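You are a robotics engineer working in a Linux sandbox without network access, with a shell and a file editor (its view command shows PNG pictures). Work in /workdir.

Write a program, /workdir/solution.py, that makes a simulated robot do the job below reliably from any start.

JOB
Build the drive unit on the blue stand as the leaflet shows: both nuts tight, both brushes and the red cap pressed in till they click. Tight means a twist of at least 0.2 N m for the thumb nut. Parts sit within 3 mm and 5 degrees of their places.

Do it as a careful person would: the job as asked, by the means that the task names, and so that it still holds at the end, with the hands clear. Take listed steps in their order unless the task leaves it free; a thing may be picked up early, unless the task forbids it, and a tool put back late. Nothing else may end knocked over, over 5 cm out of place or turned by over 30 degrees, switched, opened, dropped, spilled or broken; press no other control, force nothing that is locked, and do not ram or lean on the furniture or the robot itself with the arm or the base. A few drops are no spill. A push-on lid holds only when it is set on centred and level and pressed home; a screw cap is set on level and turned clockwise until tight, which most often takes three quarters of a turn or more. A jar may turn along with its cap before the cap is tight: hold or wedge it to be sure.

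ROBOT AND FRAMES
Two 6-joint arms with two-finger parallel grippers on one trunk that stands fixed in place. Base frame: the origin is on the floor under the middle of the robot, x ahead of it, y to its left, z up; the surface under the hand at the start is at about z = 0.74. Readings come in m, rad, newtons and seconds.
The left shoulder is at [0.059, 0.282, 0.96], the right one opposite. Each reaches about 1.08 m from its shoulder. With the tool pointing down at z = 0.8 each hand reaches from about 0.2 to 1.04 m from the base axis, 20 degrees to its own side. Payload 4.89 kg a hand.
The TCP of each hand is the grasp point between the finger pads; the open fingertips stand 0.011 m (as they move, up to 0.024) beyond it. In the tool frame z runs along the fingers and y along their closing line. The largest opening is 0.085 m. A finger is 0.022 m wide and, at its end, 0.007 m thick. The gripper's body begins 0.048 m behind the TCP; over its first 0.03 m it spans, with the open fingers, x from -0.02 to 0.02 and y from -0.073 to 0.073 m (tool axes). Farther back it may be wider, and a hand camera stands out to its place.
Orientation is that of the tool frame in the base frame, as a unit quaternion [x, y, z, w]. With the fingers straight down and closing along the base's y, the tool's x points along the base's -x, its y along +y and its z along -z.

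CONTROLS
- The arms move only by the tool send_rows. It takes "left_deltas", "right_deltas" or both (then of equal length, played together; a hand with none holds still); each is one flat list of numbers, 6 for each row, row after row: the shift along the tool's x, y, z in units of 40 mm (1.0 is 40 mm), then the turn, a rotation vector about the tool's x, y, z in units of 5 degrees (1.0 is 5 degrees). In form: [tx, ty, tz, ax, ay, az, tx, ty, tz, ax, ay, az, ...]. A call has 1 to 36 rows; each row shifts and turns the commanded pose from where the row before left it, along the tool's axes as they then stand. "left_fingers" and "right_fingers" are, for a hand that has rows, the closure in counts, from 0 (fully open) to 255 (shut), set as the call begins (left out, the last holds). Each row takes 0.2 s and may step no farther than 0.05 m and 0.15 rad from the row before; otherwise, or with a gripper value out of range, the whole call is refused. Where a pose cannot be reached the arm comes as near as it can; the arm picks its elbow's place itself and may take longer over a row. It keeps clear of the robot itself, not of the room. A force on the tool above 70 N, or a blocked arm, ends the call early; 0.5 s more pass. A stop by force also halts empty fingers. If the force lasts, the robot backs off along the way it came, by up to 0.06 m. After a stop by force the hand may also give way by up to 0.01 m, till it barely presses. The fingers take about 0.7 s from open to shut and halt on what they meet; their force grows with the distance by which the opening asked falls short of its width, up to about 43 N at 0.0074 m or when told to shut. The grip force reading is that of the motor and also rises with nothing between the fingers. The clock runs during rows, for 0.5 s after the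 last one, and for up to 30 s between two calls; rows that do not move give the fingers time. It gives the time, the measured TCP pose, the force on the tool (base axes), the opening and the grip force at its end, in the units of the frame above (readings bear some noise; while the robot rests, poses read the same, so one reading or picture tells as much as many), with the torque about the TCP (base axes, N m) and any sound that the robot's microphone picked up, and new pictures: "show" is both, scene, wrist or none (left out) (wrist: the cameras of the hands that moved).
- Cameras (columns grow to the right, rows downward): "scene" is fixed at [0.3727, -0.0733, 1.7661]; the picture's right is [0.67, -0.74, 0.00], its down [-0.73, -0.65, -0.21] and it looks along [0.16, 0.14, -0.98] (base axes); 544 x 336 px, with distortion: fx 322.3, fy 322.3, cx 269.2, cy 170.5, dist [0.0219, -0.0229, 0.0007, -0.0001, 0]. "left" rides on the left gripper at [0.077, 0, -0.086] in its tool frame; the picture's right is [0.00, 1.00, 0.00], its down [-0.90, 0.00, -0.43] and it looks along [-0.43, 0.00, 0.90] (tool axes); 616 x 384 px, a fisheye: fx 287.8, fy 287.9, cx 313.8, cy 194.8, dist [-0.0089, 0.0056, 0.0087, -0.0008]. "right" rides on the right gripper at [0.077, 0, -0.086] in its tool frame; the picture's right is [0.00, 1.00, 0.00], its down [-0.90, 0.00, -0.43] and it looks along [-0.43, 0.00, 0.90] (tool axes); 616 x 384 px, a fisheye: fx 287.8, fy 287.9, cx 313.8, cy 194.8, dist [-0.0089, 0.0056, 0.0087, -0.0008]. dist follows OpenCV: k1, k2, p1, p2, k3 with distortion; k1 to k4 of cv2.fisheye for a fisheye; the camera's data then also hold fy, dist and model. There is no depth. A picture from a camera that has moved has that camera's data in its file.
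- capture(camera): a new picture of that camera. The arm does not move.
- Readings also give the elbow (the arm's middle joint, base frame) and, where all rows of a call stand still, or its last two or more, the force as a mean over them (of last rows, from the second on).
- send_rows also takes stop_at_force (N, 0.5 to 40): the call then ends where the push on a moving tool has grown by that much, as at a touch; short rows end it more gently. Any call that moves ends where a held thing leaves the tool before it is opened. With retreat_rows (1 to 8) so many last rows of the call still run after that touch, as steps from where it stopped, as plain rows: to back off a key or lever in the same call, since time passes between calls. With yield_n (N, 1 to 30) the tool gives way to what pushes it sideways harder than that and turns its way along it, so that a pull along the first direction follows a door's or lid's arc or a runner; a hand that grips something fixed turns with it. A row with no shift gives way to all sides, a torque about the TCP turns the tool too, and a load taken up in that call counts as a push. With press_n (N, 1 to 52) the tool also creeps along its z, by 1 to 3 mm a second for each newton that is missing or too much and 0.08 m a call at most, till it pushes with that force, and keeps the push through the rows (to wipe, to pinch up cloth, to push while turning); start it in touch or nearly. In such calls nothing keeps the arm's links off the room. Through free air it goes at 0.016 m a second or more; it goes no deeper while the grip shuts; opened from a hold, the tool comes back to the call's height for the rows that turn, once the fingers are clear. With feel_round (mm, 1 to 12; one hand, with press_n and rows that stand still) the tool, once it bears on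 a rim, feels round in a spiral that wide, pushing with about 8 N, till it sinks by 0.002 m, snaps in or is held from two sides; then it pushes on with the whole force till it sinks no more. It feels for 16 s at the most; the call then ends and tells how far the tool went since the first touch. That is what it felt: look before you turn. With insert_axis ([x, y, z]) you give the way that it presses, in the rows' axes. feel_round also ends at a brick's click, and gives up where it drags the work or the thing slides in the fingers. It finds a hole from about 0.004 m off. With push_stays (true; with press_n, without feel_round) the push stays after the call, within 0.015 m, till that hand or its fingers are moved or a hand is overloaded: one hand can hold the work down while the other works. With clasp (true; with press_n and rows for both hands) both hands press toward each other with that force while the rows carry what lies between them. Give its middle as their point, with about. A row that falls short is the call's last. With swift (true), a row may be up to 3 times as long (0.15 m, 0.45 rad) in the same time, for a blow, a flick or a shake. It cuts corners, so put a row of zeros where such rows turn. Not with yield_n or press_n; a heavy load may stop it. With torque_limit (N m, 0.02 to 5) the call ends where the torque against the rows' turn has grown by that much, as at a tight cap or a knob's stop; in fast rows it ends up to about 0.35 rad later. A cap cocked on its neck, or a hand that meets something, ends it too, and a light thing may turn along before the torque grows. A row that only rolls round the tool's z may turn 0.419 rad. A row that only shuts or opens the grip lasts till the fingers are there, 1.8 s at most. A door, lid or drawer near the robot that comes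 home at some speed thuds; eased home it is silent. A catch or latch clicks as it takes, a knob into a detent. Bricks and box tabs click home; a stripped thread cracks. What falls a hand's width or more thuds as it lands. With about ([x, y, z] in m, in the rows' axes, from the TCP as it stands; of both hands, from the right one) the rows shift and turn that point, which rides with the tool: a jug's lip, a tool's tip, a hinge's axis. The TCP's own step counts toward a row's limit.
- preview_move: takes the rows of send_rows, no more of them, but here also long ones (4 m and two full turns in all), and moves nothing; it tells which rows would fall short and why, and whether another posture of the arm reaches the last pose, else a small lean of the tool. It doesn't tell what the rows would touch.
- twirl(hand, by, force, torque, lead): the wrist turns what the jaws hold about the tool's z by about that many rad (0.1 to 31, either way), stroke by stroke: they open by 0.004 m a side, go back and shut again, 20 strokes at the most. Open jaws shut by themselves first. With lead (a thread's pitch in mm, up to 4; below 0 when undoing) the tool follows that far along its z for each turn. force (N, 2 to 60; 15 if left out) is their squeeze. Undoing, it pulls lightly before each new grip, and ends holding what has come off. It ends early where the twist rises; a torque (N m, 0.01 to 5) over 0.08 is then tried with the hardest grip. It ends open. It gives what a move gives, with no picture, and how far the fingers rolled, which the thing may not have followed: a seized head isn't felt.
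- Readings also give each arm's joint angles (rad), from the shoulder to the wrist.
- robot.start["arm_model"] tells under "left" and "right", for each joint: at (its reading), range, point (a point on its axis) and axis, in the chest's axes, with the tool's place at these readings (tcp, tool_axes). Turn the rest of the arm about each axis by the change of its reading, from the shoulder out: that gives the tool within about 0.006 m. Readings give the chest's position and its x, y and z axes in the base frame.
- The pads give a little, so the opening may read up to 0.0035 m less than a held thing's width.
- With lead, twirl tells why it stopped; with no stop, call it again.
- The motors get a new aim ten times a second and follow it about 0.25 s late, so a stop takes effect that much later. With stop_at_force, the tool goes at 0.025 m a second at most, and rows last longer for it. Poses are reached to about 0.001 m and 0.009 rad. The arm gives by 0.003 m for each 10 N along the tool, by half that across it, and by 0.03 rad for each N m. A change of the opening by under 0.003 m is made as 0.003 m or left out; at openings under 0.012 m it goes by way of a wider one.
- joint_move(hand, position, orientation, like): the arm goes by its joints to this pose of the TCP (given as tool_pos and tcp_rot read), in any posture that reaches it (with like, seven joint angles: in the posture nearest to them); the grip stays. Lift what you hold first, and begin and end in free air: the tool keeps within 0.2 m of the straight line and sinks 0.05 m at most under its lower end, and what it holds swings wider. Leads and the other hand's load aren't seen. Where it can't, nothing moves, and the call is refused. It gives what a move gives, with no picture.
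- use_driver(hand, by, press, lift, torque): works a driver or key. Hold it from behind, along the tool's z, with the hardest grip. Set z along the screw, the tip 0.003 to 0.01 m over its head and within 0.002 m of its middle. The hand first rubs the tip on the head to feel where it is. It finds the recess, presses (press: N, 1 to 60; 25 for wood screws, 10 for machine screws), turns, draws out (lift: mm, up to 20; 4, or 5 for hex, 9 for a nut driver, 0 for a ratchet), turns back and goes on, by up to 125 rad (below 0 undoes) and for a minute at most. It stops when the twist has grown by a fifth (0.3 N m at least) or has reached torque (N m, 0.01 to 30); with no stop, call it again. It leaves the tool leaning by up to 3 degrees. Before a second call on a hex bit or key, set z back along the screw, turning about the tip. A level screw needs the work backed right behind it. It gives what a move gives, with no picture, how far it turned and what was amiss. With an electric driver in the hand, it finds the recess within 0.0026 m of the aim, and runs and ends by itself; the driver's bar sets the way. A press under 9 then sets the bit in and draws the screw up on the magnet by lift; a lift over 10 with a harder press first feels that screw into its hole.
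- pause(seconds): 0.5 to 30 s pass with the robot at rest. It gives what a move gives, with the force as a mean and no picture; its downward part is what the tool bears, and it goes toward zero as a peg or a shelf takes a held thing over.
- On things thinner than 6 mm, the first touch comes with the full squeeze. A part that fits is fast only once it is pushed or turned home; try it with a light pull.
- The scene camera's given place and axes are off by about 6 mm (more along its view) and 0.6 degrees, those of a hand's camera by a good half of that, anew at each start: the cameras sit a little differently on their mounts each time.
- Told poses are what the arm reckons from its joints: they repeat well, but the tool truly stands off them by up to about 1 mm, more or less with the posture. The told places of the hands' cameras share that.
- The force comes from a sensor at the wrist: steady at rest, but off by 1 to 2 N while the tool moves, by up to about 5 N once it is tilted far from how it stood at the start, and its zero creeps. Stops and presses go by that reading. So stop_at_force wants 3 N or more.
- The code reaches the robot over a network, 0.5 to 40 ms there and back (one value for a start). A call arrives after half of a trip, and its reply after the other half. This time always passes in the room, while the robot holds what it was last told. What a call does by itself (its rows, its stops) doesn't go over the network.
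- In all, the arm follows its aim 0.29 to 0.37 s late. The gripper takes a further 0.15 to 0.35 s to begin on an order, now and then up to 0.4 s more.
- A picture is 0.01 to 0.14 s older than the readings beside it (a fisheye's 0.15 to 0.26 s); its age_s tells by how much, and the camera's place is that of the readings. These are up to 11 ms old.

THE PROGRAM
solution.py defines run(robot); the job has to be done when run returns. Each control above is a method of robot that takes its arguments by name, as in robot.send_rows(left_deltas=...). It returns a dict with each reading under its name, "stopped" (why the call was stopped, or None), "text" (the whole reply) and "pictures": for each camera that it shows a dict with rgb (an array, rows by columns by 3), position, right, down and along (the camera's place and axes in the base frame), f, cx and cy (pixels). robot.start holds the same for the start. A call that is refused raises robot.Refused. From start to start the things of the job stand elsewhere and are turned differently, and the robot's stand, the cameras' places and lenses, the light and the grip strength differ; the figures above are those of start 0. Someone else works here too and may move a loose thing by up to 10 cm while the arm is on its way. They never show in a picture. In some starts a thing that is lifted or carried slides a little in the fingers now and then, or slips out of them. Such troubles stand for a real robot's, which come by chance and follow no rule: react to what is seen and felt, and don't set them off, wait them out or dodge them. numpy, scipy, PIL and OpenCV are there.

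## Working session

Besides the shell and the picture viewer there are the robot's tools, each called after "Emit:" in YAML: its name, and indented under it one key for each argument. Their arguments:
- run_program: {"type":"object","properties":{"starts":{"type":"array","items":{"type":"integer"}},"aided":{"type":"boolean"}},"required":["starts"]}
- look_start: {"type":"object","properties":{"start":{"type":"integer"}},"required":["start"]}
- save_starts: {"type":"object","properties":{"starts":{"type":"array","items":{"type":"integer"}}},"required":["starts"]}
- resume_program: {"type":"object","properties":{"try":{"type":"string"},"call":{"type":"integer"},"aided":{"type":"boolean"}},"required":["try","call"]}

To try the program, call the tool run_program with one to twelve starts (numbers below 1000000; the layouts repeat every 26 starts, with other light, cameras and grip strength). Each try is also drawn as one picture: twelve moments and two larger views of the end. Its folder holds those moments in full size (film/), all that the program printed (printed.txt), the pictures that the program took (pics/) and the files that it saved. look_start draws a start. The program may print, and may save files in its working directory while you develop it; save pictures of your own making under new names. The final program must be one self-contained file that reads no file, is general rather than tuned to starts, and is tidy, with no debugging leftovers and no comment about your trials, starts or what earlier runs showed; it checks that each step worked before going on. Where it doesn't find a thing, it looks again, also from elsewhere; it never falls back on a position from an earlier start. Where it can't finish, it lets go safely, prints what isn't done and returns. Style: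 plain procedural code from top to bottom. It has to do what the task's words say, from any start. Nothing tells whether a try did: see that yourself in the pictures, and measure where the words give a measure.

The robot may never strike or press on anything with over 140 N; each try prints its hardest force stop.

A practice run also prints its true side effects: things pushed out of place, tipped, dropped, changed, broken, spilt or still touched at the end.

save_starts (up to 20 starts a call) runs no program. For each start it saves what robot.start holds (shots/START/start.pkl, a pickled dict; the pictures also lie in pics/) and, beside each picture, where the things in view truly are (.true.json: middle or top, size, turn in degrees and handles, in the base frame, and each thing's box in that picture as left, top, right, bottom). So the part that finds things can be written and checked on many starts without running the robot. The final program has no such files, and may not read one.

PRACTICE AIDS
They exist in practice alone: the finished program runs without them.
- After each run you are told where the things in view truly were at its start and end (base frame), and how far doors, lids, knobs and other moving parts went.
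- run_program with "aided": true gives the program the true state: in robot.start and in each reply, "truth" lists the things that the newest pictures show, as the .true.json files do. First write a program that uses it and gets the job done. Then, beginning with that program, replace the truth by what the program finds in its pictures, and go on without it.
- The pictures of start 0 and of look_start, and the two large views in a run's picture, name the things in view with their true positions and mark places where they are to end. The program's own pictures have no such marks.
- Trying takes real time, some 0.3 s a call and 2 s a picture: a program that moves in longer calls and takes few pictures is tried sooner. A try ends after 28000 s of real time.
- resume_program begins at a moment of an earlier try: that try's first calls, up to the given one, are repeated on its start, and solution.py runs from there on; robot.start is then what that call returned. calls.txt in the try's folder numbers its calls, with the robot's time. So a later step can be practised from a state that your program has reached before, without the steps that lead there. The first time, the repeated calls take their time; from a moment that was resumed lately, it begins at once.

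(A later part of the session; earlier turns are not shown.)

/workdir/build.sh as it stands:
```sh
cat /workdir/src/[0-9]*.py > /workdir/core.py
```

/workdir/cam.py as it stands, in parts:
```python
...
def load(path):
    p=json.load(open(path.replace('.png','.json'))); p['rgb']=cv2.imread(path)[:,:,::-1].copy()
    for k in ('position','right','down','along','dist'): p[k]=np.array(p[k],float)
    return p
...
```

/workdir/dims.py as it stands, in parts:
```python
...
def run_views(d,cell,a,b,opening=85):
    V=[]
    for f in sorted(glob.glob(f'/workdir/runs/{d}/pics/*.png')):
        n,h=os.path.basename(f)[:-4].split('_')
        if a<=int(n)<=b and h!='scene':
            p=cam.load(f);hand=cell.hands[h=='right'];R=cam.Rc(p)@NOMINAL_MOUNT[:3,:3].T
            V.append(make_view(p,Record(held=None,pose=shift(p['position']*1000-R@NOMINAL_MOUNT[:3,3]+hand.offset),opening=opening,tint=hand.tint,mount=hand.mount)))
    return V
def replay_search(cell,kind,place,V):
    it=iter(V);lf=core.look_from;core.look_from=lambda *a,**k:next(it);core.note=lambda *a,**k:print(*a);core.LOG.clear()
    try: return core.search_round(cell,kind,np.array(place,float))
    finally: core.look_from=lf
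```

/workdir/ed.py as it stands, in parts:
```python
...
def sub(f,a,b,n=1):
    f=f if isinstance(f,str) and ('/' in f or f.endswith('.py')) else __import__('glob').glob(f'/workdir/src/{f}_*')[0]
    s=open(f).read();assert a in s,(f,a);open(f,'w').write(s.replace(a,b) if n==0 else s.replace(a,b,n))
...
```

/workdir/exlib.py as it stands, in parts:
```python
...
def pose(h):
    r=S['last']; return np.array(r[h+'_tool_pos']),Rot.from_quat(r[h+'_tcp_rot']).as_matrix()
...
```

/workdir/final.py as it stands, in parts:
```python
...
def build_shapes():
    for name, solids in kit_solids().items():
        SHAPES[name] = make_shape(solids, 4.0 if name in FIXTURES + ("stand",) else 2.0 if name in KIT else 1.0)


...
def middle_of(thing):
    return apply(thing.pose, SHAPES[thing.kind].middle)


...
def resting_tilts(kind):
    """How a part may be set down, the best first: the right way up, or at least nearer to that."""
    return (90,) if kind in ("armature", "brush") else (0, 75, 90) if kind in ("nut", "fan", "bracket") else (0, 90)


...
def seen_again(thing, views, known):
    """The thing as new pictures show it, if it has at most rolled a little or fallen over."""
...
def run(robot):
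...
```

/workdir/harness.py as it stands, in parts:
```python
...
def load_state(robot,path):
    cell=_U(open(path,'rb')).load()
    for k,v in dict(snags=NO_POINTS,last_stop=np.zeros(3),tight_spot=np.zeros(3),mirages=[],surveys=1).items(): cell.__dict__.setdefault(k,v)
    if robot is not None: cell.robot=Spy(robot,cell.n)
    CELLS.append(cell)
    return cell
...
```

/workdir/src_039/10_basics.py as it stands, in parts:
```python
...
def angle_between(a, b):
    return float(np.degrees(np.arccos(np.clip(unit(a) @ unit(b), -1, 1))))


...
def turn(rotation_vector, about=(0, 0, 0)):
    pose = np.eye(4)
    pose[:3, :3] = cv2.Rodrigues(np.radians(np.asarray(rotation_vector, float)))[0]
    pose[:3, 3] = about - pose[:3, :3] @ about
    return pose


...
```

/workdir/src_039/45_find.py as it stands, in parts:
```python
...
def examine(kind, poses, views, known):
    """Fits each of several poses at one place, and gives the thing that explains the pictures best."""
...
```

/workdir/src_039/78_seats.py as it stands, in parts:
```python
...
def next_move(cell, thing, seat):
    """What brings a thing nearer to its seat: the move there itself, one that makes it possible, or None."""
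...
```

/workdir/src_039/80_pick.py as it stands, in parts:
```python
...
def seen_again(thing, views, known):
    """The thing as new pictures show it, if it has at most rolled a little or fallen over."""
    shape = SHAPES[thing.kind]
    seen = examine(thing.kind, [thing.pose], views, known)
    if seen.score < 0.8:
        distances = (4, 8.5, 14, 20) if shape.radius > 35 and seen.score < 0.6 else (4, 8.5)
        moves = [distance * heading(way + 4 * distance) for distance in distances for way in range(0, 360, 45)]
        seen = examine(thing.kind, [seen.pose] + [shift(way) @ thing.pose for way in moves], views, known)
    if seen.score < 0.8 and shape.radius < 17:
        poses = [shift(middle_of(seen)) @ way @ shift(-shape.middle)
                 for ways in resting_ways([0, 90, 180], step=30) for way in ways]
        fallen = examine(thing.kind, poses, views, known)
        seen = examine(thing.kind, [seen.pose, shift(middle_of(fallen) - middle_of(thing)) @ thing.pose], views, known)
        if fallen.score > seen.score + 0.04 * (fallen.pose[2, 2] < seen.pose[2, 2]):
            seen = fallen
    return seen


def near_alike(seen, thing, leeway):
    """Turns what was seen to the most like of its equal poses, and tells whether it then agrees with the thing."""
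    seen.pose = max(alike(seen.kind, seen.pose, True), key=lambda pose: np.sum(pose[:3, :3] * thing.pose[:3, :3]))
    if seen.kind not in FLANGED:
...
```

```bash
cd /workdir; cat src/78_seats.py; cat t45.py; cat t46.py; grep -n "least_lean" -A14 src/75_grasp.py | head -60
```

```text
# ---------------------------------------------------------------- where the parts belong

THREAD, PITCH = 6.3, 1.0
ROD_TOP, SHAFT_TOP = 125.2, 171.5
MOST_TRIES = 8
PUSH_FITS = ("brush", "cap")
CARRIERS = FLANGED + ("collar", "fan", "pulley", "cap")


def make_seat(kind, poses, entry, drop=0, lean=80, pin=None):
    """A part goes in against its seat's z axis, or straight down onto the bench.

    Its entry is how far before the seat it meets what it goes onto, its drop how far it may be left to slide by itself.
    """
    return Record(kind=kind, poses=np.array(poses), out=poses[0][:3, 2] if entry else Z, entry=entry, drop=drop,
                  lean=lean, pin=pin, part=None, done=False, tries=0, surveys=0, strokes=0)


def leaflet_steps(cell):
    """The leaflet's steps, each a list of seats. Levels count from the top of the stand."""
    base = cell.stand.pose @ shift(40 * Z)
    rods = [Record(kind="rod's end", owner="shield", pose=base @ shift((0, ROD * side, ROD_TOP)), play=1)
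            for side in BOTH]
    shaft = Record(kind="shaft's end", owner="armature", pose=base @ shift(SHAFT_TOP * Z), play=4)
    cell.pins = rods + [shaft]
    for pin in cell.pins:
        pin.off = np.zeros(3)

    def in_the_middle(kind, level, entry, drop=0, pin=None):
        return make_seat(kind, alike(kind, base @ shift(level * Z)), entry - level, drop, pin=pin)

    def on_the_shaft(kind, level, drop=0):
        return in_the_middle(kind, level, SHAFT_TOP, drop, shaft)

    def on_the_rods(kind, level, drop=0):
        return [make_seat(kind, alike(kind, pin.pose @ shift((level - ROD_TOP) * Z)), ROD_TOP - level, drop, pin=pin)
                for pin in rods]

    brushes = [base @ shift((12.4 * side, 0, 91.1)) @ turn(90 * side * Y) for side in BOTH]
    return [[in_the_middle("shield", 0, 6)],
            [in_the_middle("bearing", 8, 14, 5.5), *on_the_rods("short sleeve", 8, 40)],
            [in_the_middle("field", 27, ROD_TOP - 8)],
            [in_the_middle("armature", SHAFT_TOP - 204, 17)],
            on_the_rods("long sleeve", 65),
            [in_the_middle("bracket", 82, SHAFT_TOP - 18, pin=shaft)],
            [on_the_shaft("bearing", 107.3, 5.5), *on_the_rods("washer", 107.3, 6)],
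            on_the_rods("nut", 110 + THREAD),
            [make_seat("brush", [pose, pose @ turn(180 * Z)], 16.6) for pose in brushes],
            [on_the_shaft("collar", 116.3, 12)],
            [on_the_shaft("fan", 131.3)],
            [on_the_shaft("pulley", 143.3)],
            [on_the_shaft("cap", 162.4)]]


def resting_tilts(kind):
    """How a part may be set down, the best first: the right way up, or at least nearer to that."""
    return (90,) if kind in ("armature", "brush") else (0, 75, 90) if kind in ("nut", "fan", "bracket") else (0, 90)


def bench_seat(cell, thing, tilt):
    """A free place on the bench for a thing, tilted so: near where it is, and with room all round."""
    shape, area = SHAPES[thing.kind], cell.area
    heights = height_map(obstacles(cell, thing), 4)[map_cells(area.places.reshape(-1, 2))]
    taken = heights.reshape(area.allowed.shape) > BENCH
    room = CELL * ndimage.distance_transform_edt(ndimage.binary_erosion(area.allowed, iterations=12) & ~taken)
    cells = np.argwhere(room[::5, ::5] > 20) * 5
    places = area.places[tuple(cells.T)]
    ways = [turn(spin * Z) @ turn(tilt * X) @ shift(-shape.middle) for spin in range(0, 360, 15)]
    rooms, strides = [], (room.shape[1], 1)
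    for way in ways:
        under = np.round(apply(way, shape.skin[:250])[:, :2] / CELL).astype(int)
        rooms.append(room.take(np.add.outer(cells @ strides, under @ strides), mode="clip").min(1))
    far = np.maximum(0, norm(places - nearer_hand(cell, middle_of(thing)).base[:2]) - 680)
    near_the_stand = np.maximum(0, 170 - norm(places - cell.stand.pose[:2, 3]))
    most, distance = np.max(rooms, 0), norm(places - middle_of(thing)[:2])
    best = np.argmin(1200 / np.clip(most, 1, 45) + 0.06 * distance + 0.2 * (far + near_the_stand))
    spins = (90, 270) if tilt else (0,)
    if tilt and thing.kind in ("field", "bracket"):
        spins = (61, 119, 241, 299) if tilt == 90 else (0, 180)
    ways = [way @ turn(spin * Z) for way, left in zip(ways, rooms) if left[best] >= 0.6 * most[best] for spin in spins]
    poses = [shift((*places[best], BENCH - apply(way, shape.corners)[:, 2].min())) @ way for way in ways]
    return make_seat(thing.kind, poses, 0, 3, MOST_LEAN)


def neighbours(cell, thing, distance=120):
    return [other for other in things_near(cell.things, middle_of(thing), distance)
            if other is not thing and other.state != "held" and other.kind != "board"]


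def lying_on(cell, thing):
    """The loose parts that the thing would strike on its way up."""
    points, covering = skin_of(thing), []
    for other in neighbours(cell, thing):
        if other.state == "loose":
            over = skin_of(other)
            pairs = cKDTree(points[:, :2]).sparse_distance_matrix(cKDTree(over[:, :2]), 0.8, output_type="ndarray")
            if len(pairs) > 8 and np.mean(over[pairs["j"], 2] - points[pairs["i"], 2]) > 2:
                covering.append(other)
    return covering


def plan_aside(cell, thing):
    for tilt in resting_tilts(thing.kind):
        plan = plan_move(cell, thing, bench_seat(cell, thing, tilt))
        if plan:
            return plan
    return None


def plan_for(cell, thing, seat):
    """The move to the seat, unless the thing can be gripped with much more room for setting it aside first."""
    direct = plan_move(cell, thing, seat)
    if direct and (direct.pick_cost < 4.5 or thing in cell.set_aside):
        return direct
    aside = plan_aside(cell, thing)
    return direct if direct and not (aside and aside.pick_cost < direct.pick_cost - 2.5) else aside


def next_move(cell, thing, seat):
    """What brings a thing nearer to its seat: the move there itself, one that makes it possible, or None."""
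    in_the_way = thing
    for _ in range(3):
        in_the_way = (lying_on(cell, in_the_way) + [in_the_way])[0]
    plan = plan_aside(cell, in_the_way) if in_the_way is not thing else None
    plan = plan or plan_for(cell, thing, seat)
    near = cKDTree(skin_of(thing))
    for other in sorted(neighbours(cell, thing, 60), key=lambda other: near.query(skin_of(other)[:200])[0].min()):
        if not plan and other.state == "loose" and other.kind in KIT and other not in cell.set_aside:
            plan = plan_aside(cell, other)
    return plan


def hemmed_in(cell, thing):
    """Whether the unit will have grown too high beside a part for the hand to get at it."""
    if thing.state != "loose" or thing.kind not in KIT or norm((middle_of(thing) - cell.stand.pose[:3, 3])[:2]) > 115:
        return False
    seats = sum(cell.steps, [])
    number = [seat.kind for seat in seats].index(thing.kind)
    unit_by_then = [Record(kind=seat.kind, pose=seat.poses[0], state="fixed") for seat in seats[:number]]
    later = Record(**{**vars(cell), "things": unit_by_then + [cell.stand, thing]})
    plan = plan_move(later, thing, seats[number])
    return number > 0 and (plan is None or plan.pick_cost > 3.5)


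from dims import *
build_shapes();d='040_start153';cell=load_state(None,'cells/153a.pkl');core.note=lambda *a,**k:print(*a)
cell.things.remove([t for t in cell.things if t.kind=='nut' and t.state=='loose'][0])
th=replay_search(cell,'nut',(672,208,780),run_views(d,cell,468,474))[0];known=cell.things[:-1]
tell=lambda tag,s:print(tag,middle_of(s).round(1),s.pose[:3,2].round(2),round(s.score,2))
tell('search',th)
for a,b in((478,480),(482,484),(482,486)):
    V=run_views(d,cell,a,b,35);t=time.time();s=seen_again(th,V,known);tell(f'again {time.time()-t:.1f}s',s)
    for lv in (7.5,10.3):
        for sw in (180,150,210,120,240,90,270):
            ax=unit(np.cross(Z,s.pose[:3,2]));tell(f'   flip {lv} {sw}',examine('nut',[turn(sw*ax,apply(s.pose,lv*Z))@s.pose],V,known))
    th=s
from dims import *
build_shapes();d='040_start147';cell=load_state(None,'cells/147a.pkl');core.note=lambda *a,**k:print(*a)
cell.things.remove([t for t in cell.things if t.kind=='bracket'][0])
th=replay_search(cell,'bracket',(700,25,780),run_views(d,cell,324,330))[0];seat=cell.steps[5][0]
pickle.dump(cell,open('cells/147b.pkl','wb'))
print(th.pose[:3,2])
for tilt in (0,75,90,180):
    p=plan_move(cell,th,bench_seat(cell,th,tilt));print(tilt,p and (p.hand.name,p.grip.pitch,p.pick_cost,p.target[:3,3].round()))
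if p:
    th.pose=p.target;cell.set_aside.append(th)
    for n in range(4):
        p=next_move(cell,th,seat)
        if not p: print('FAIL');break
        print(p.thing.kind,p.hand.name,p.grip.pitch,apply(inverse(p.grip.pose),p.grip.pads).round(1),inverse(p.grip.pose)[:3,1].round(2),'lean',round(angle_between(p.pick[:3,2],-Z)),'->',round(angle_between(p.target[:3,2],Z)),p.target[:3,3].round(),p.seat is seat)
        p.thing.pose=p.target
        if p.seat is seat: break
112:def least_lean(poses, grip):
113-    return np.degrees(np.arccos(min(1, np.max(-np.array(poses)[:, 2, :3] @ grip[2, :3]))))
114-
115-
116-def plan_move(cell, thing, seat):
117-    """The hand, the grip and the poses that best bring a thing to a seat, or None."""
118-    others, targets = obstacles(cell, thing), seat.poses
119-    here, there = relief(np.vstack([others, cell.snags]), middle_of(thing)), relief(others, targets[0][:3, 3])
120-    sources, best = alike(thing.kind, thing.pose, True), None
121-    for grip in grips(thing.kind):
122-        droop = np.sign(grip.pitch) * min(grip.droop * norm(thing.pose[:2, 2]), max(0, abs(grip.pitch) - 25))
123-        carried = turn(droop * Y, grip.pads) @ grip.pose
124:        leans = least_lean(sources, grip.pose), least_lean(targets, carried)
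125-        if (leans[0] > MOST_LEAN or leans[1] > seat.lean or best and grip.cost + sum(leans) / 30 + 0.3 >= best.cost
126-                or hand_room(np.eye(4), grip.width + 3, apply(grip.pose, SHAPES[thing.kind].skin)) < 1.2):
127-            continue
128-        body = swept_hand(grip.width, grip.width + GAP)
129-        picks = best_station(cell.hands, sources @ inverse(grip.pose), here, body, MOST_LEAN, 0.3)
130-        places = best_station(picks, targets @ inverse(carried), there, body, seat.lean, seat.drop) if picks else {}
131-        for hand, place in places.items():
132-            cost = grip.cost + picks[hand].cost + place.cost + 0.3 * (hand is not nearer_hand(cell, middle_of(thing)))
133-            if best is None or cost < best.cost:
134-                best = Record(thing=thing, seat=seat, hand=hand, grip=grip, pick=picks[hand].tool,
135-                              target=place.tool @ carried, drop=place.lift, cost=cost, pick_cost=picks[hand].cost)
136-    return best
137-
138-
```

```bash
cd /workdir; python3 - <<'E'
from ed import *
sub(80,'''            seen = fallen
    return seen
''','''            seen = fallen
    if thing.kind == "nut" and abs(seen.pose[2, 2]) < 0.97:
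        turned_over = examine("nut", [seen.pose @ turn(180 * X, 10.3 * Z)], views, known)
        if turned_over.score > seen.score + 0.02:
            seen = turned_over
    return seen
''')
sub(78,'''    return (90,) if kind in ("armature", "brush") else (0, 75, 90) if kind in ("nut", "fan", "bracket") else (0, 90)
''','''    if kind in ("nut", "fan", "bracket"):
        return 0, 75, 90, 180
    return (90,) if kind in ("armature", "brush") else (0, 90)
''')
sub(78,'the right way up, or at least nearer to that.','the right way up, nearer to that, or just with more room.')
sub(75,"np.arccos(min(1, np.max(-np.array(poses)[:, 2, :3] @ grip[2, :3])))","np.arccos(np.clip(np.max(-np.array(poses)[:, 2, :3] @ grip[2, :3]), -1, 1))")
E
sh build.sh; grep -n "resting_tilts" src/*; nproc; (timeout 200 python3 t45.py | grep -v flip > /tmp/t45.txt 2>&1 &  timeout 200 python3 t46.py > /tmp/t46.txt 2>&1 & wait); cat /tmp/t45.txt /tmp/t46.txt
```

```text
src/78_seats.py:55:def resting_tilts(kind):
src/78_seats.py:105:    for tilt in resting_tilts(thing.kind):
src/86_recover.py:12:    for tilt in resting_tilts(plan.thing.kind) if plan.seat.entry else ():
src/90_run.py:24:                plan = next_move(cell, thing, bench_seat(cell, thing, resting_tilts(thing.kind)[0]))
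2
round collar 0.6770323237524885 [ 0.2 -0.1  0. ]
search nut [(array([647., 236., 751.]), np.float64(0.78), 45)]
search [646.5 235.8 750.8] [-0.05 -0.71  0.7 ] 0.78
again 2.3s [646.6 232.4 753.3] [-0.07  0.61 -0.79] 0.81
again 0.1s [646.6 232.3 753.6] [-0.05  0.63 -0.78] 0.82
again 0.1s [646.4 232.3 753.9] [ 0.01  0.62 -0.78] 0.82
round cradle 0.9404418274201523 [-5.1 -2.  -0. ]
search bracket [(array([633.,  23., 759.]), np.float64(0.75), 171)]
[-0.01  0.16 -0.99]
0 None
75 None
90 None
180 ('left', 150, np.float64(3.8008460748310915), array([694., 290., 772.]))
bracket left -120 [ 0.   0.  19.6] [0.88 0.47 0.  ] lean 60 -> 75 [679. 290. 783.] False
bracket left -30 [-0.   0.  13.6] [1. 0. 0.] lean 45 -> 0 [614. 100. 862.] True
```

```bash
cd /workdir; cat src/90_run.py; cat dev.py | head -120; ls -la --time-style=full-iso runs | tail -22; cat mk.sh
```

```text
# ---------------------------------------------------------------- the job

def attempt(cell, action, *arguments, retries=4):
    """Tells whether an action went through. After a setback, the hands are got empty and clear."""
    try:
        action(cell, *arguments)
        return True
    except (Setback, cell.robot.Refused, ValueError, IndexError) as setback:
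        print("Setback:", setback)
    if retries:
        attempt(cell, recover, retries=retries - 1)
    return False


def insist(cell, task, action, *arguments):
    if not any(attempt(cell, action, *arguments) for _ in range(3)):
        raise Setback(f"could not {task}")


def clear_the_stand(cell):
    for thing in list(cell.things):
        for _ in range(4):
            if thing in cell.things and hemmed_in(cell, thing):
                plan = next_move(cell, thing, bench_seat(cell, thing, resting_tilts(thing.kind)[0]))
                note("CLEAR", plan and plan.thing.kind)
                if plan and look_closely(cell, plan):
                    pick_up(cell, plan)
                    set_down(cell, plan)


def steps_left(cell):
    steps = [[seat for seat in step if not seat.done] for step in cell.steps]
    return [step for step in steps if step]


def make_fast(cell, seats):
    if seats[0].kind == "nut":
        insist(cell, "tighten a nut", screw_down, seats[0])
    elif seats[0].kind == "brush":
        insist(cell, "press the brushes in", press_brushes, seats)
    elif seats[0].kind == "cap":
        insist(cell, "press the cap on", press_cap, seats[0])
    for seat in seats:
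        seat.done = True


def work_on(cell, step):
    """Does the next thing that a step needs. Each part is made fast at once, but a brush waits for the other."""
    filled, empty = [seat for seat in step if seat.part], [seat for seat in step if not seat.part]
    if filled and not (empty and step[0].kind == "brush"):
        make_fast(cell, filled)
        return
    seat = min(empty, key=lambda seat: seat.tries // 2)
    if seat.tries == MOST_TRIES:
        raise Setback(f"could not fit the {seat.kind}")
    seat.tries += 1
    attempt(cell, fill, seat)
    checkpoint(cell, seat)


def withdraw(cell):
    for hand in sorted(cell.hands, key=lambda hand: -hand.aim[2, 3]):
        park(cell, hand)


def run(robot):
    build_shapes()
    cell = make_cell(robot)
    try:
        insist(cell, "find the blue stand", find_stand)
        cell.steps = leaflet_steps(cell)
        insist(cell, "look over the bench", survey)
        attempt(cell, clear_the_stand)
        while steps_left(cell):
            work_on(cell, steps_left(cell)[0])
        print("The drive unit is built.")
    except Setback as setback:
        left = [seat.kind for step in steps_left(cell) for seat in step] or KIT
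        print(f"Not finished: {setback}. These parts are not fitted or not fast: {', '.join(left)}.")
    attempt(cell, withdraw)


import os; os.environ['OPENBLAS_NUM_THREADS']='1'
from core import *
import core, cam, pickle, time, glob
from truth import truth
from tools_view import grid
NAME={'end shield':'shield','field stack':'field','motor armature':'armature','brush bracket':'bracket','ball bearing':'bearing','thick washer':'washer','shaft collar':'collar','cooling fan':'fan','belt pulley':'pulley','thumb nut':'nut','carbon brush':'brush'}
def raw_views(i,mounts=None):
    "survey+calibration views; tcp reconstructed from told camera pose"
    V=[]
    for p in cam.dataset(i):
        R=cam.Rc(p)@NOMINAL_MOUNT[:3,:3].T
        v=make_view(p,Record(held=None,name=p['hand'],pose=shift(p['position']*1000-R@NOMINAL_MOUNT[:3,3]),opening=85,tint=None,mount=mounts[p['hand']] if mounts else NOMINAL_MOUNT));v.file=p['file'];v.hand=p['hand'];V.append(v)
    for W in (V[24:31],V[31:]):
        t=bench_tint(W)
        for v in V:
            if v.hand==W[0].hand: v.tint=t
    return V
def draw(view,items,s=3,box=None,others=(),margin=12,size=None):
    "items: (kind,pose); returns BGR crop with edge dots"
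    P=[]
    for kind,pose in items:
        sh=SHAPES[kind];ch=visible_edges(sh,pose,view,others,most=500);P.append(project(view,apply(pose,sh.points[ch])))
    if box is None:
        A=np.vstack([project(view,apply(p,SHAPES[k].corners)) for k,p in items]);c=(A.min(0)+A.max(0))/2;r=(A.max(0)-A.min(0)).max()/2+margin
        box=[int(x) for x in (*(c-r),*(c+r))]
    if size: s=size/max(box[2]-box[0],box[3]-box[1])
    M=np.array([[s,0,-s*box[0]],[0,s,-s*box[1]]],float)
    im=cv2.warpAffine(view.image,M,(int(s*(box[2]-box[0])),int(s*(box[3]-box[1]))),flags=cv2.INTER_CUBIC)
    im=np.clip(im,0,255).astype(np.uint8)[:,:,::-1].copy()
    for k,p in enumerate(P):
        for q in p: cv2.circle(im,(int(round((q[0]-box[0])*s)),int(round((q[1]-box[1])*s))),1 if s>2 else 0,[(255,0,255),(0,0,255),(255,255,0),(0,255,0)][k%4],-1)
    return im
def rough_stand(V):
    B=[]
    for v in V[:24]:
        im=v.image[:240];r,c=np.nonzero((im[...,2]>1.45*im[...,0]+10)&(im[...,2]>1.15*im[...,1]))
        if len(r):
            d=sight_lines(v,np.c_[c,r]);o=v.pose[:3,3];P=o+d*((755-o[2])/d[:,2:]);B.append(P[(P[:,0]<800)&(P[:,0]>450)&(abs(P[:,1]-30)<250)&(norm(P[:,:2]-o[:2])<170)])
    return np.median(np.concatenate(B),0)

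COL=np.array([(255,0,255),(0,200,0),(40,80,130),(255,0,0),(0,230,230),(0,130,255),(0,0,255),(0,0,0),(255,255,255)],float)
def classes(v): return (np.einsum('kij,kc->ijc',colour_layers(v)/255,COL)*(0.4+0.6*v.free[...,None])).astype(np.uint8)

def sight_lines(view, pixels):
    flat = (np.asarray(pixels, float) - view.centre) / view.focal
    radius = np.maximum(norm(flat), 1e-9)
    angle, k = radius, view.distortion
    for _ in range(4):
        square = angle ** 2
        angle = radius / (1 + square * (k[0] + square * (k[1] + square * (k[2] + square * k[3]))))
    local = np.concatenate([flat * (np.sin(angle) / radius)[..., None], np.cos(angle)[..., None]], -1)
    return local @ view.pose[:3, :3].T


drwxr-xr-x   4 agent agent 4096 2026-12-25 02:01:37.234685323 +0000 035_start27
drwxr-xr-x   4 agent agent 4096 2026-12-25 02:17:16.098643159 +0000 035_start30
drwxr-xr-x   4 agent agent 4096 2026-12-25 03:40:55.930417724 +0000 036_start108
drwxr-xr-x   4 agent agent 4096 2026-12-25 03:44:46.674407362 +0000 036_start115
drwxr-xr-x   4 agent agent 4096 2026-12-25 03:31:34.878442921 +0000 036_start119
drwxr-xr-x   4 agent agent 4096 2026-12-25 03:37:16.410427583 +0000 036_start129
drwxr-xr-x   4 agent agent 4096 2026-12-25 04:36:27.110268125 +0000 037_start104
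drwxr-xr-x   4 agent agent 4096 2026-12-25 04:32:39.018278368 +0000 037_start105
drwxr-xr-x   4 agent agent 4096 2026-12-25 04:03:09.022357857 +0000 037_start123
drwxr-xr-x   4 agent agent 4096 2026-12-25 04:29:05.718287947 +0000 037_start124
drwxr-xr-x   4 agent agent 4096 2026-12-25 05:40:13.874096269 +0000 038_start123
drwxr-xr-x   4 agent agent 4096 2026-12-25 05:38:31.702100858 +0000 038_start132
drwxr-xr-x   4 agent agent 4096 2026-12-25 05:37:04.418104777 +0000 038_start135
drwxr-xr-x   4 agent agent 4096 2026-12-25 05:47:36.254076402 +0000 038_start151
drwxr-xr-x   4 agent agent 4096 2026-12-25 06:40:32.977933739 +0000 039_start133
drwxr-xr-x   4 agent agent 4096 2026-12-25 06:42:23.033928797 +0000 039_start144
drwxr-xr-x   4 agent agent 4096 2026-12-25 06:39:52.677935549 +0000 039_start148
drwxr-xr-x   4 agent agent 4096 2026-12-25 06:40:39.801933433 +0000 039_start149
drwxr-xr-x   4 agent agent 4096 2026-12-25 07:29:40.389801374 +0000 040_start134
drwxr-xr-x   4 agent agent 4096 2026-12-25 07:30:09.281800077 +0000 040_start138
drwxr-xr-x   4 agent agent 4096 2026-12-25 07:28:39.569804106 +0000 040_start147
drwxr-xr-x   4 agent agent 4096 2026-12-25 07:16:32.697836749 +0000 040_start153
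cd /workdir; sh build.sh; cat core.py harness.py ${1:-body.py} > solution.py; python3 -m py_compile solution.py
```

```bash
cd /workdir; python3 strip.py; ls -ld --time-style=full-iso runs/0{2[2-9],3[0-5]}_* | awk '{print $6,substr($7,1,8),$9}' | sort; for d in runs/0{28,29,30,31,32,33}_*; do echo $d $(tail -1 $d/calls.txt | cut -c1-80); done; ls -l --time-style=full-iso final_039.py solution.py
```

```text
unused globals {'run'}
2410 lines; long: []
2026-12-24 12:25:34 runs/022_start20
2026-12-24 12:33:42 runs/023_start20
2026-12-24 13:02:16 runs/024_start20
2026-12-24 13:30:16 runs/025_start20
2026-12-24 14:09:45 runs/026_start4
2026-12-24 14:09:52 runs/026_start7
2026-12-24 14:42:02 runs/026_start14
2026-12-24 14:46:08 runs/026_start0
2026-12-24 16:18:14 runs/027_start39
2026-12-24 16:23:01 runs/027_start34
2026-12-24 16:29:12 runs/027_start38
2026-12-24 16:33:13 runs/027_start45
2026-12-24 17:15:43 runs/028_start27
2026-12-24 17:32:18 runs/028_start45
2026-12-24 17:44:47 runs/028_start44
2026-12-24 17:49:52 runs/028_start30
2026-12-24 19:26:35 runs/029_start107
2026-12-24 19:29:53 runs/029_start116
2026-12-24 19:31:50 runs/029_start113
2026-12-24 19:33:00 runs/029_start45
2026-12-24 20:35:06 runs/030_start114
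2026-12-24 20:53:54 runs/030_start120
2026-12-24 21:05:02 runs/030_start121
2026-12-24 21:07:13 runs/030_start118
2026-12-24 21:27:44 runs/031_start10
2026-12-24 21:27:55 runs/031_start11
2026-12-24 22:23:33 runs/032_start126
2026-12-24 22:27:58 runs/032_start127
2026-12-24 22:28:07 runs/032_start106
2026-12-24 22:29:15 runs/032_start140
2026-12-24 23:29:43 runs/033_start109
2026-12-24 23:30:19 runs/033_start110
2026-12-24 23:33:05 runs/033_start112
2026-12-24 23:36:41 runs/033_start111
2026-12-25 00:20:27 runs/034_start125
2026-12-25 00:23:53 runs/034_start128
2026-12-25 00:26:09 runs/034_start122
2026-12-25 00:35:56 runs/034_start117
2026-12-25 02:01:37 runs/035_start27
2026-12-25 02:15:20 runs/035_start142
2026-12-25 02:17:16 runs/035_start30
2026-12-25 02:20:07 runs/035_start125
runs/028_start27 487 941.2 s send_rows
runs/028_start30 978 1819.2 s send_rows
runs/028_start44 1134 2007.4 s send_rows
runs/028_start45 895 1644.0 s send_rows
runs/029_start107 653 1292.6 s send_rows
runs/029_start113 782 1477.2 s send_rows
runs/029_start116 710 1383.6 s send_rows
runs/029_start45 668 1358.3 s send_rows
runs/030_start114 590 967.1 s send_rows
runs/030_start118 761 1452.2 s send_rows
runs/030_start120 670 1266.1 s send_rows
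runs/030_start121 667 1324.0 s send_rows
runs/031_start10 335 14.6 s send_rows
runs/031_start11 335 25.0 s send_rows
runs/032_start106 635 1292.6 s send_rows
runs/032_start126 614 1203.9 s send_rows
runs/032_start127 654 1315.3 s send_rows
runs/032_start140 725 1374.7 s send_rows
runs/033_start109 628 1267.5 s send_rows
runs/033_start110 637 1262.4 s send_rows
runs/033_start111 688 1369.0 s send_rows
runs/033_start112 720 1387.9 s send_rows
-rw-r--r-- 1 agent agent 119045 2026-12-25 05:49:57.942230886 +0000 final_039.py
-rw-r--r-- 1 agent agent 119045 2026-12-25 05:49:57.934711869 +0000 solution.py
```

```bash
cd /workdir; cat > t47.py <<'E'
from dims import *
build_shapes();d='040_start153';cell=load_state(None,'cells/153a.pkl');core.note=lambda *a,**k:None
for th in [t for t in cell.things if t.kind=='nut']:
    print(th.state,middle_of(th).round(1),th.pose[:3,2].round(2))
th=[t for t in cell.things if t.kind=='nut' and t.state=='loose'][0]
known=[t for t in cell.things if t is not th]
for a,b in((378,382),(453,457)):
    V=run_views(d,cell,a,b,35)
    s=seen_again(th,V,known);print(a,len(V),middle_of(s).round(1),s.pose[:3,2].round(2),round(s.score,2))
E
(timeout 100 python3 t47.py > /tmp/t47.txt 2>&1 & timeout 100 python3 t11.py 7 > /tmp/t11.txt 2>&1 & wait); cat /tmp/t47.txt; tail -25 /tmp/t11.txt; diff final.py final_039.py
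```

```text
fixed [704.9 149.9 903.8] [ 0. -0.  1.]
loose [674.  207.5 753.5] [ 0. -0.  1.]
378 3 [674.7 207.2 753.5] [0. 0. 1.] 0.86
453 3 [673.9 207.7 753.5] [0. 0. 1.] 0.88
7 44s ASIDE(nut) nut l p-135 w25 lean45 c1.5/1.7
1405c1405
<     return np.degrees(np.arccos(np.clip(np.max(-np.array(poses)[:, 2, :3] @ grip[2, :3]), -1, 1)))
---
>     return np.degrees(np.arccos(min(1, np.max(-np.array(poses)[:, 2, :3] @ grip[2, :3]))))
1497,1500c1497,1498
<     """How a part may be set down, the best first: the right way up, nearer to that, or just with more room."""
<     if kind in ("nut", "fan", "bracket"):
<         return 0, 75, 90, 180
<     return (90,) if kind in ("armature", "brush") else (0, 90)
---
>     """How a part may be set down, the best first: the right way up, or at least nearer to that."""
>     return (90,) if kind in ("armature", "brush") else (0, 75, 90) if kind in ("nut", "fan", "bracket") else (0, 90)
1615,1618d1612
<     if thing.kind == "nut" and abs(seen.pose[2, 2]) < 0.97:
<         turned_over = examine("nut", [seen.pose @ turn(180 * X, 10.3 * Z)], views, known)
<         if turned_over.score > seen.score + 0.02:
<             seen = turned_over
```

```bash
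cd /workdir; cat > t48.py <<'E'
from dims import *
build_shapes();d='040_start153';cell=load_state(None,'cells/153a.pkl');core.note=lambda *a,**k:None
cell.things.remove([t for t in cell.things if t.kind=='nut' and t.state=='loose'][0])
th=replay_search(cell,'nut',(672,208,780),run_views(d,cell,468,474))[0];known=cell.things[:-1]
th.pose=seen_again(th,run_views(d,cell,478,480,35),known).pose
seat=[s for s in cell.steps[7] if not s.done][0]
for n in range(5):
    p=next_move(cell,th,seat)
    if not p: print('FAIL');break
    print(p.thing.kind,p.hand.name,p.grip.pitch,p.grip.width,'lean',round(angle_between(p.pick[:3,2],-Z)),'->',round(angle_between(p.target[:3,2],Z)),p.target[:3,3].round(),p.seat is seat,round(p.pick_cost,1))
    p.thing.pose=p.target;cell.set_aside.append(p.thing)
    if p.seat is seat: break
E
timeout 150 python3 t48.py; cat chaos2.py | head -60
```

```text
round collar 0.6770323237524885 [ 0.2 -0.1  0. ]
search nut [(array([647., 236., 751.]), np.float64(0.78), 45)]
nut left 135 25 lean 7 -> 75 [731. 315. 750.] False 0.4
nut left 45 25 lean 30 -> 0 [627. 150. 896.] True 1.1
_mc=make_cell
def make_cell(robot):
    cell=_mc(Spy(robot));CELLS.append(cell);return cell
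SCEN={27:[('brush',-4,-47,90),('collar',-4,43,0)],30:[('washer',19,-41,0),('cap',18,37,0),('bracket',None,None,120),('fan',None,None,120)]}
_cs=clear_the_stand
def put_there(cell,kind,x,y,tilt):
    for _ in range(4):
        thing=next(t for t in cell.things if t.kind==kind and t.state=='loose');sh=SHAPES[kind]
        if x is None:
            for tl in (135,120,105,75):
                seat=bench_seat(cell,thing,tl);plan=plan_move(cell,thing,seat)
                if plan: break
        else:
            tl=999;ways=[turn(s*Z)@turn(tilt*X)@shift(-sh.middle)@turn(sp*Z) for s in ((80,90,100,260,270,280) if tilt else range(0,360,15)) for sp in ((90,270) if tilt else (0,))]
            poses=[shift(cell.stand.pose[:3,3]+(x,y,5.6-apply(w,sh.corners)[:,2].min()))@w for w in ways]
            seat=make_seat(kind,poses,0,3,MOST_LEAN);plan=plan_move(cell,thing,seat)
        print('SETUP',kind,tl,plan and (plan.hand.name,plan.grip.pitch),flush=True)
        if not plan: return
        if look_closely(cell,plan,1.5):
            pick_up(cell,plan);set_down(cell,plan);cell.set_aside.clear()
            if x is None:
                place=middle_of(thing);cell.things.remove(thing);found=search_round(cell,kind,place)
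                if found and found[0].pose[2,2]>-0.8: continue
            return
def clear_the_stand(cell):
    _cs(cell)
    for a in SCEN.get(START,[]): attempt(cell,put_there,*a)
_sr=search_round
def search_round(cell,kind,place):
    r=_sr(cell,kind,place)
    print('   truth',kind,[((np.array(t['centre'])*1000).round(),t['tilt']) for t in cell.robot.truth or [] if kind_of(t['name'])==kind]);return r
_ds=do_step
def do_step(cell,step):
    try: _ds(cell,step)
    except Setback as e:
        print('STEP FAILED',e)
        if cell.steps.index(step)<5: raise
_sd=screw_down
def screw_down(cell,seat):
    if START not in SCEN: _sd(cell,seat)
```

```bash
cd /workdir; cp final.py solution.py; cp final.py final_041.py; cp -r src src_041; cat > /tmp/mock.py <<'E'
import importlib.util, pickle, glob, time
spec=importlib.util.spec_from_file_location('solution','/workdir/solution.py');m=importlib.util.module_from_spec(spec);spec.loader.exec_module(m)
class Refused(Exception): pass
class R:
    Refused=Refused
    start=pickle.load(open(sorted(glob.glob('/workdir/shots/*/start.pkl'))[0],'rb'))
    def __getattr__(s,n):
        def f(*a,**k): raise Refused('mock '+n)
        return f
t=time.time();m.run(R());print('returned',round(time.time()-t,1))
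print([ (k,m.resting_tilts(k)) for k in ('nut','fan','bracket','armature','brush','field','cap')])
E
cd /tmp && timeout 120 python3 mock.py | uniq -c | tail -12; cd /workdir; grep -n -i -E "open\(|pickle|truth|note\(|checkpoint|imwrite|debug|trial|earlier run" solution.py; grep -n "print(" solution.py; head -24 solution.py; cmp solution.py final.py && echo same
```

```text
      1 Setback: mock send_rows
      4 Setback: mock pause
      1 Setback: mock send_rows
      4 Setback: mock pause
      1 Setback: mock send_rows
      4 Setback: mock pause
      1 Not finished: could not find the blue stand. These parts are not fitted or not fast: shield, short sleeve, short sleeve, bearing, field, long sleeve, long sleeve, armature, bracket, washer, washer, bearing, nut, nut, brush, brush, collar, fan, pulley, cap.
      1 Setback: mock send_rows
      4 Setback: mock pause
      1 returned 1.7
      1 [('nut', (0, 75, 90, 180)), ('fan', (0, 75, 90, 180)), ('bracket', (0, 75, 90, 180)), ('armature', (90,)), ('brush', (90,)), ('field', (0, 90)), ('cap', (0, 90))]
1715:def ways_into_the_open(cell, thing, walls):
1734:    for way, lean, aside, side in itertools.product(ways_into_the_open(cell, thing, walls), (0, -25, 25, -45, 45),
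788:                free &= ~footprint(volume, thing)
790:                free &= ~grown(footprint(volume, thing), 20)
813:def footprint(volume, thing):
1203:    known = np.any([footprint(volume, thing) for thing in cell.things], 0)
1222:    own = np.any([footprint(volume, thing) for thing in cell.things], 0)
2340:        print("Setback:", setback)
2405:        print("The drive unit is built.")
2408:        print(f"Not finished: {setback}. These parts are not fitted or not fast: {', '.join(left)}.")
"""Builds the drive unit on the blue stand, in the order of its leaflet.

Lengths are in millimetres and angles in degrees. A pose is a 4 x 4 matrix in the base frame.
"""
import functools
import itertools

import cv2
import numpy as np
from scipy import ndimage
from scipy.spatial import cKDTree
from scipy.spatial.transform import Rotation

cv2.setNumThreads(1)

BENCH = 740.0
X, Y, Z = np.eye(3)
NO_POINTS = np.zeros((0, 3))


class Record:
    def __init__(self, **fields):
        self.__dict__.update(fields)

same
```

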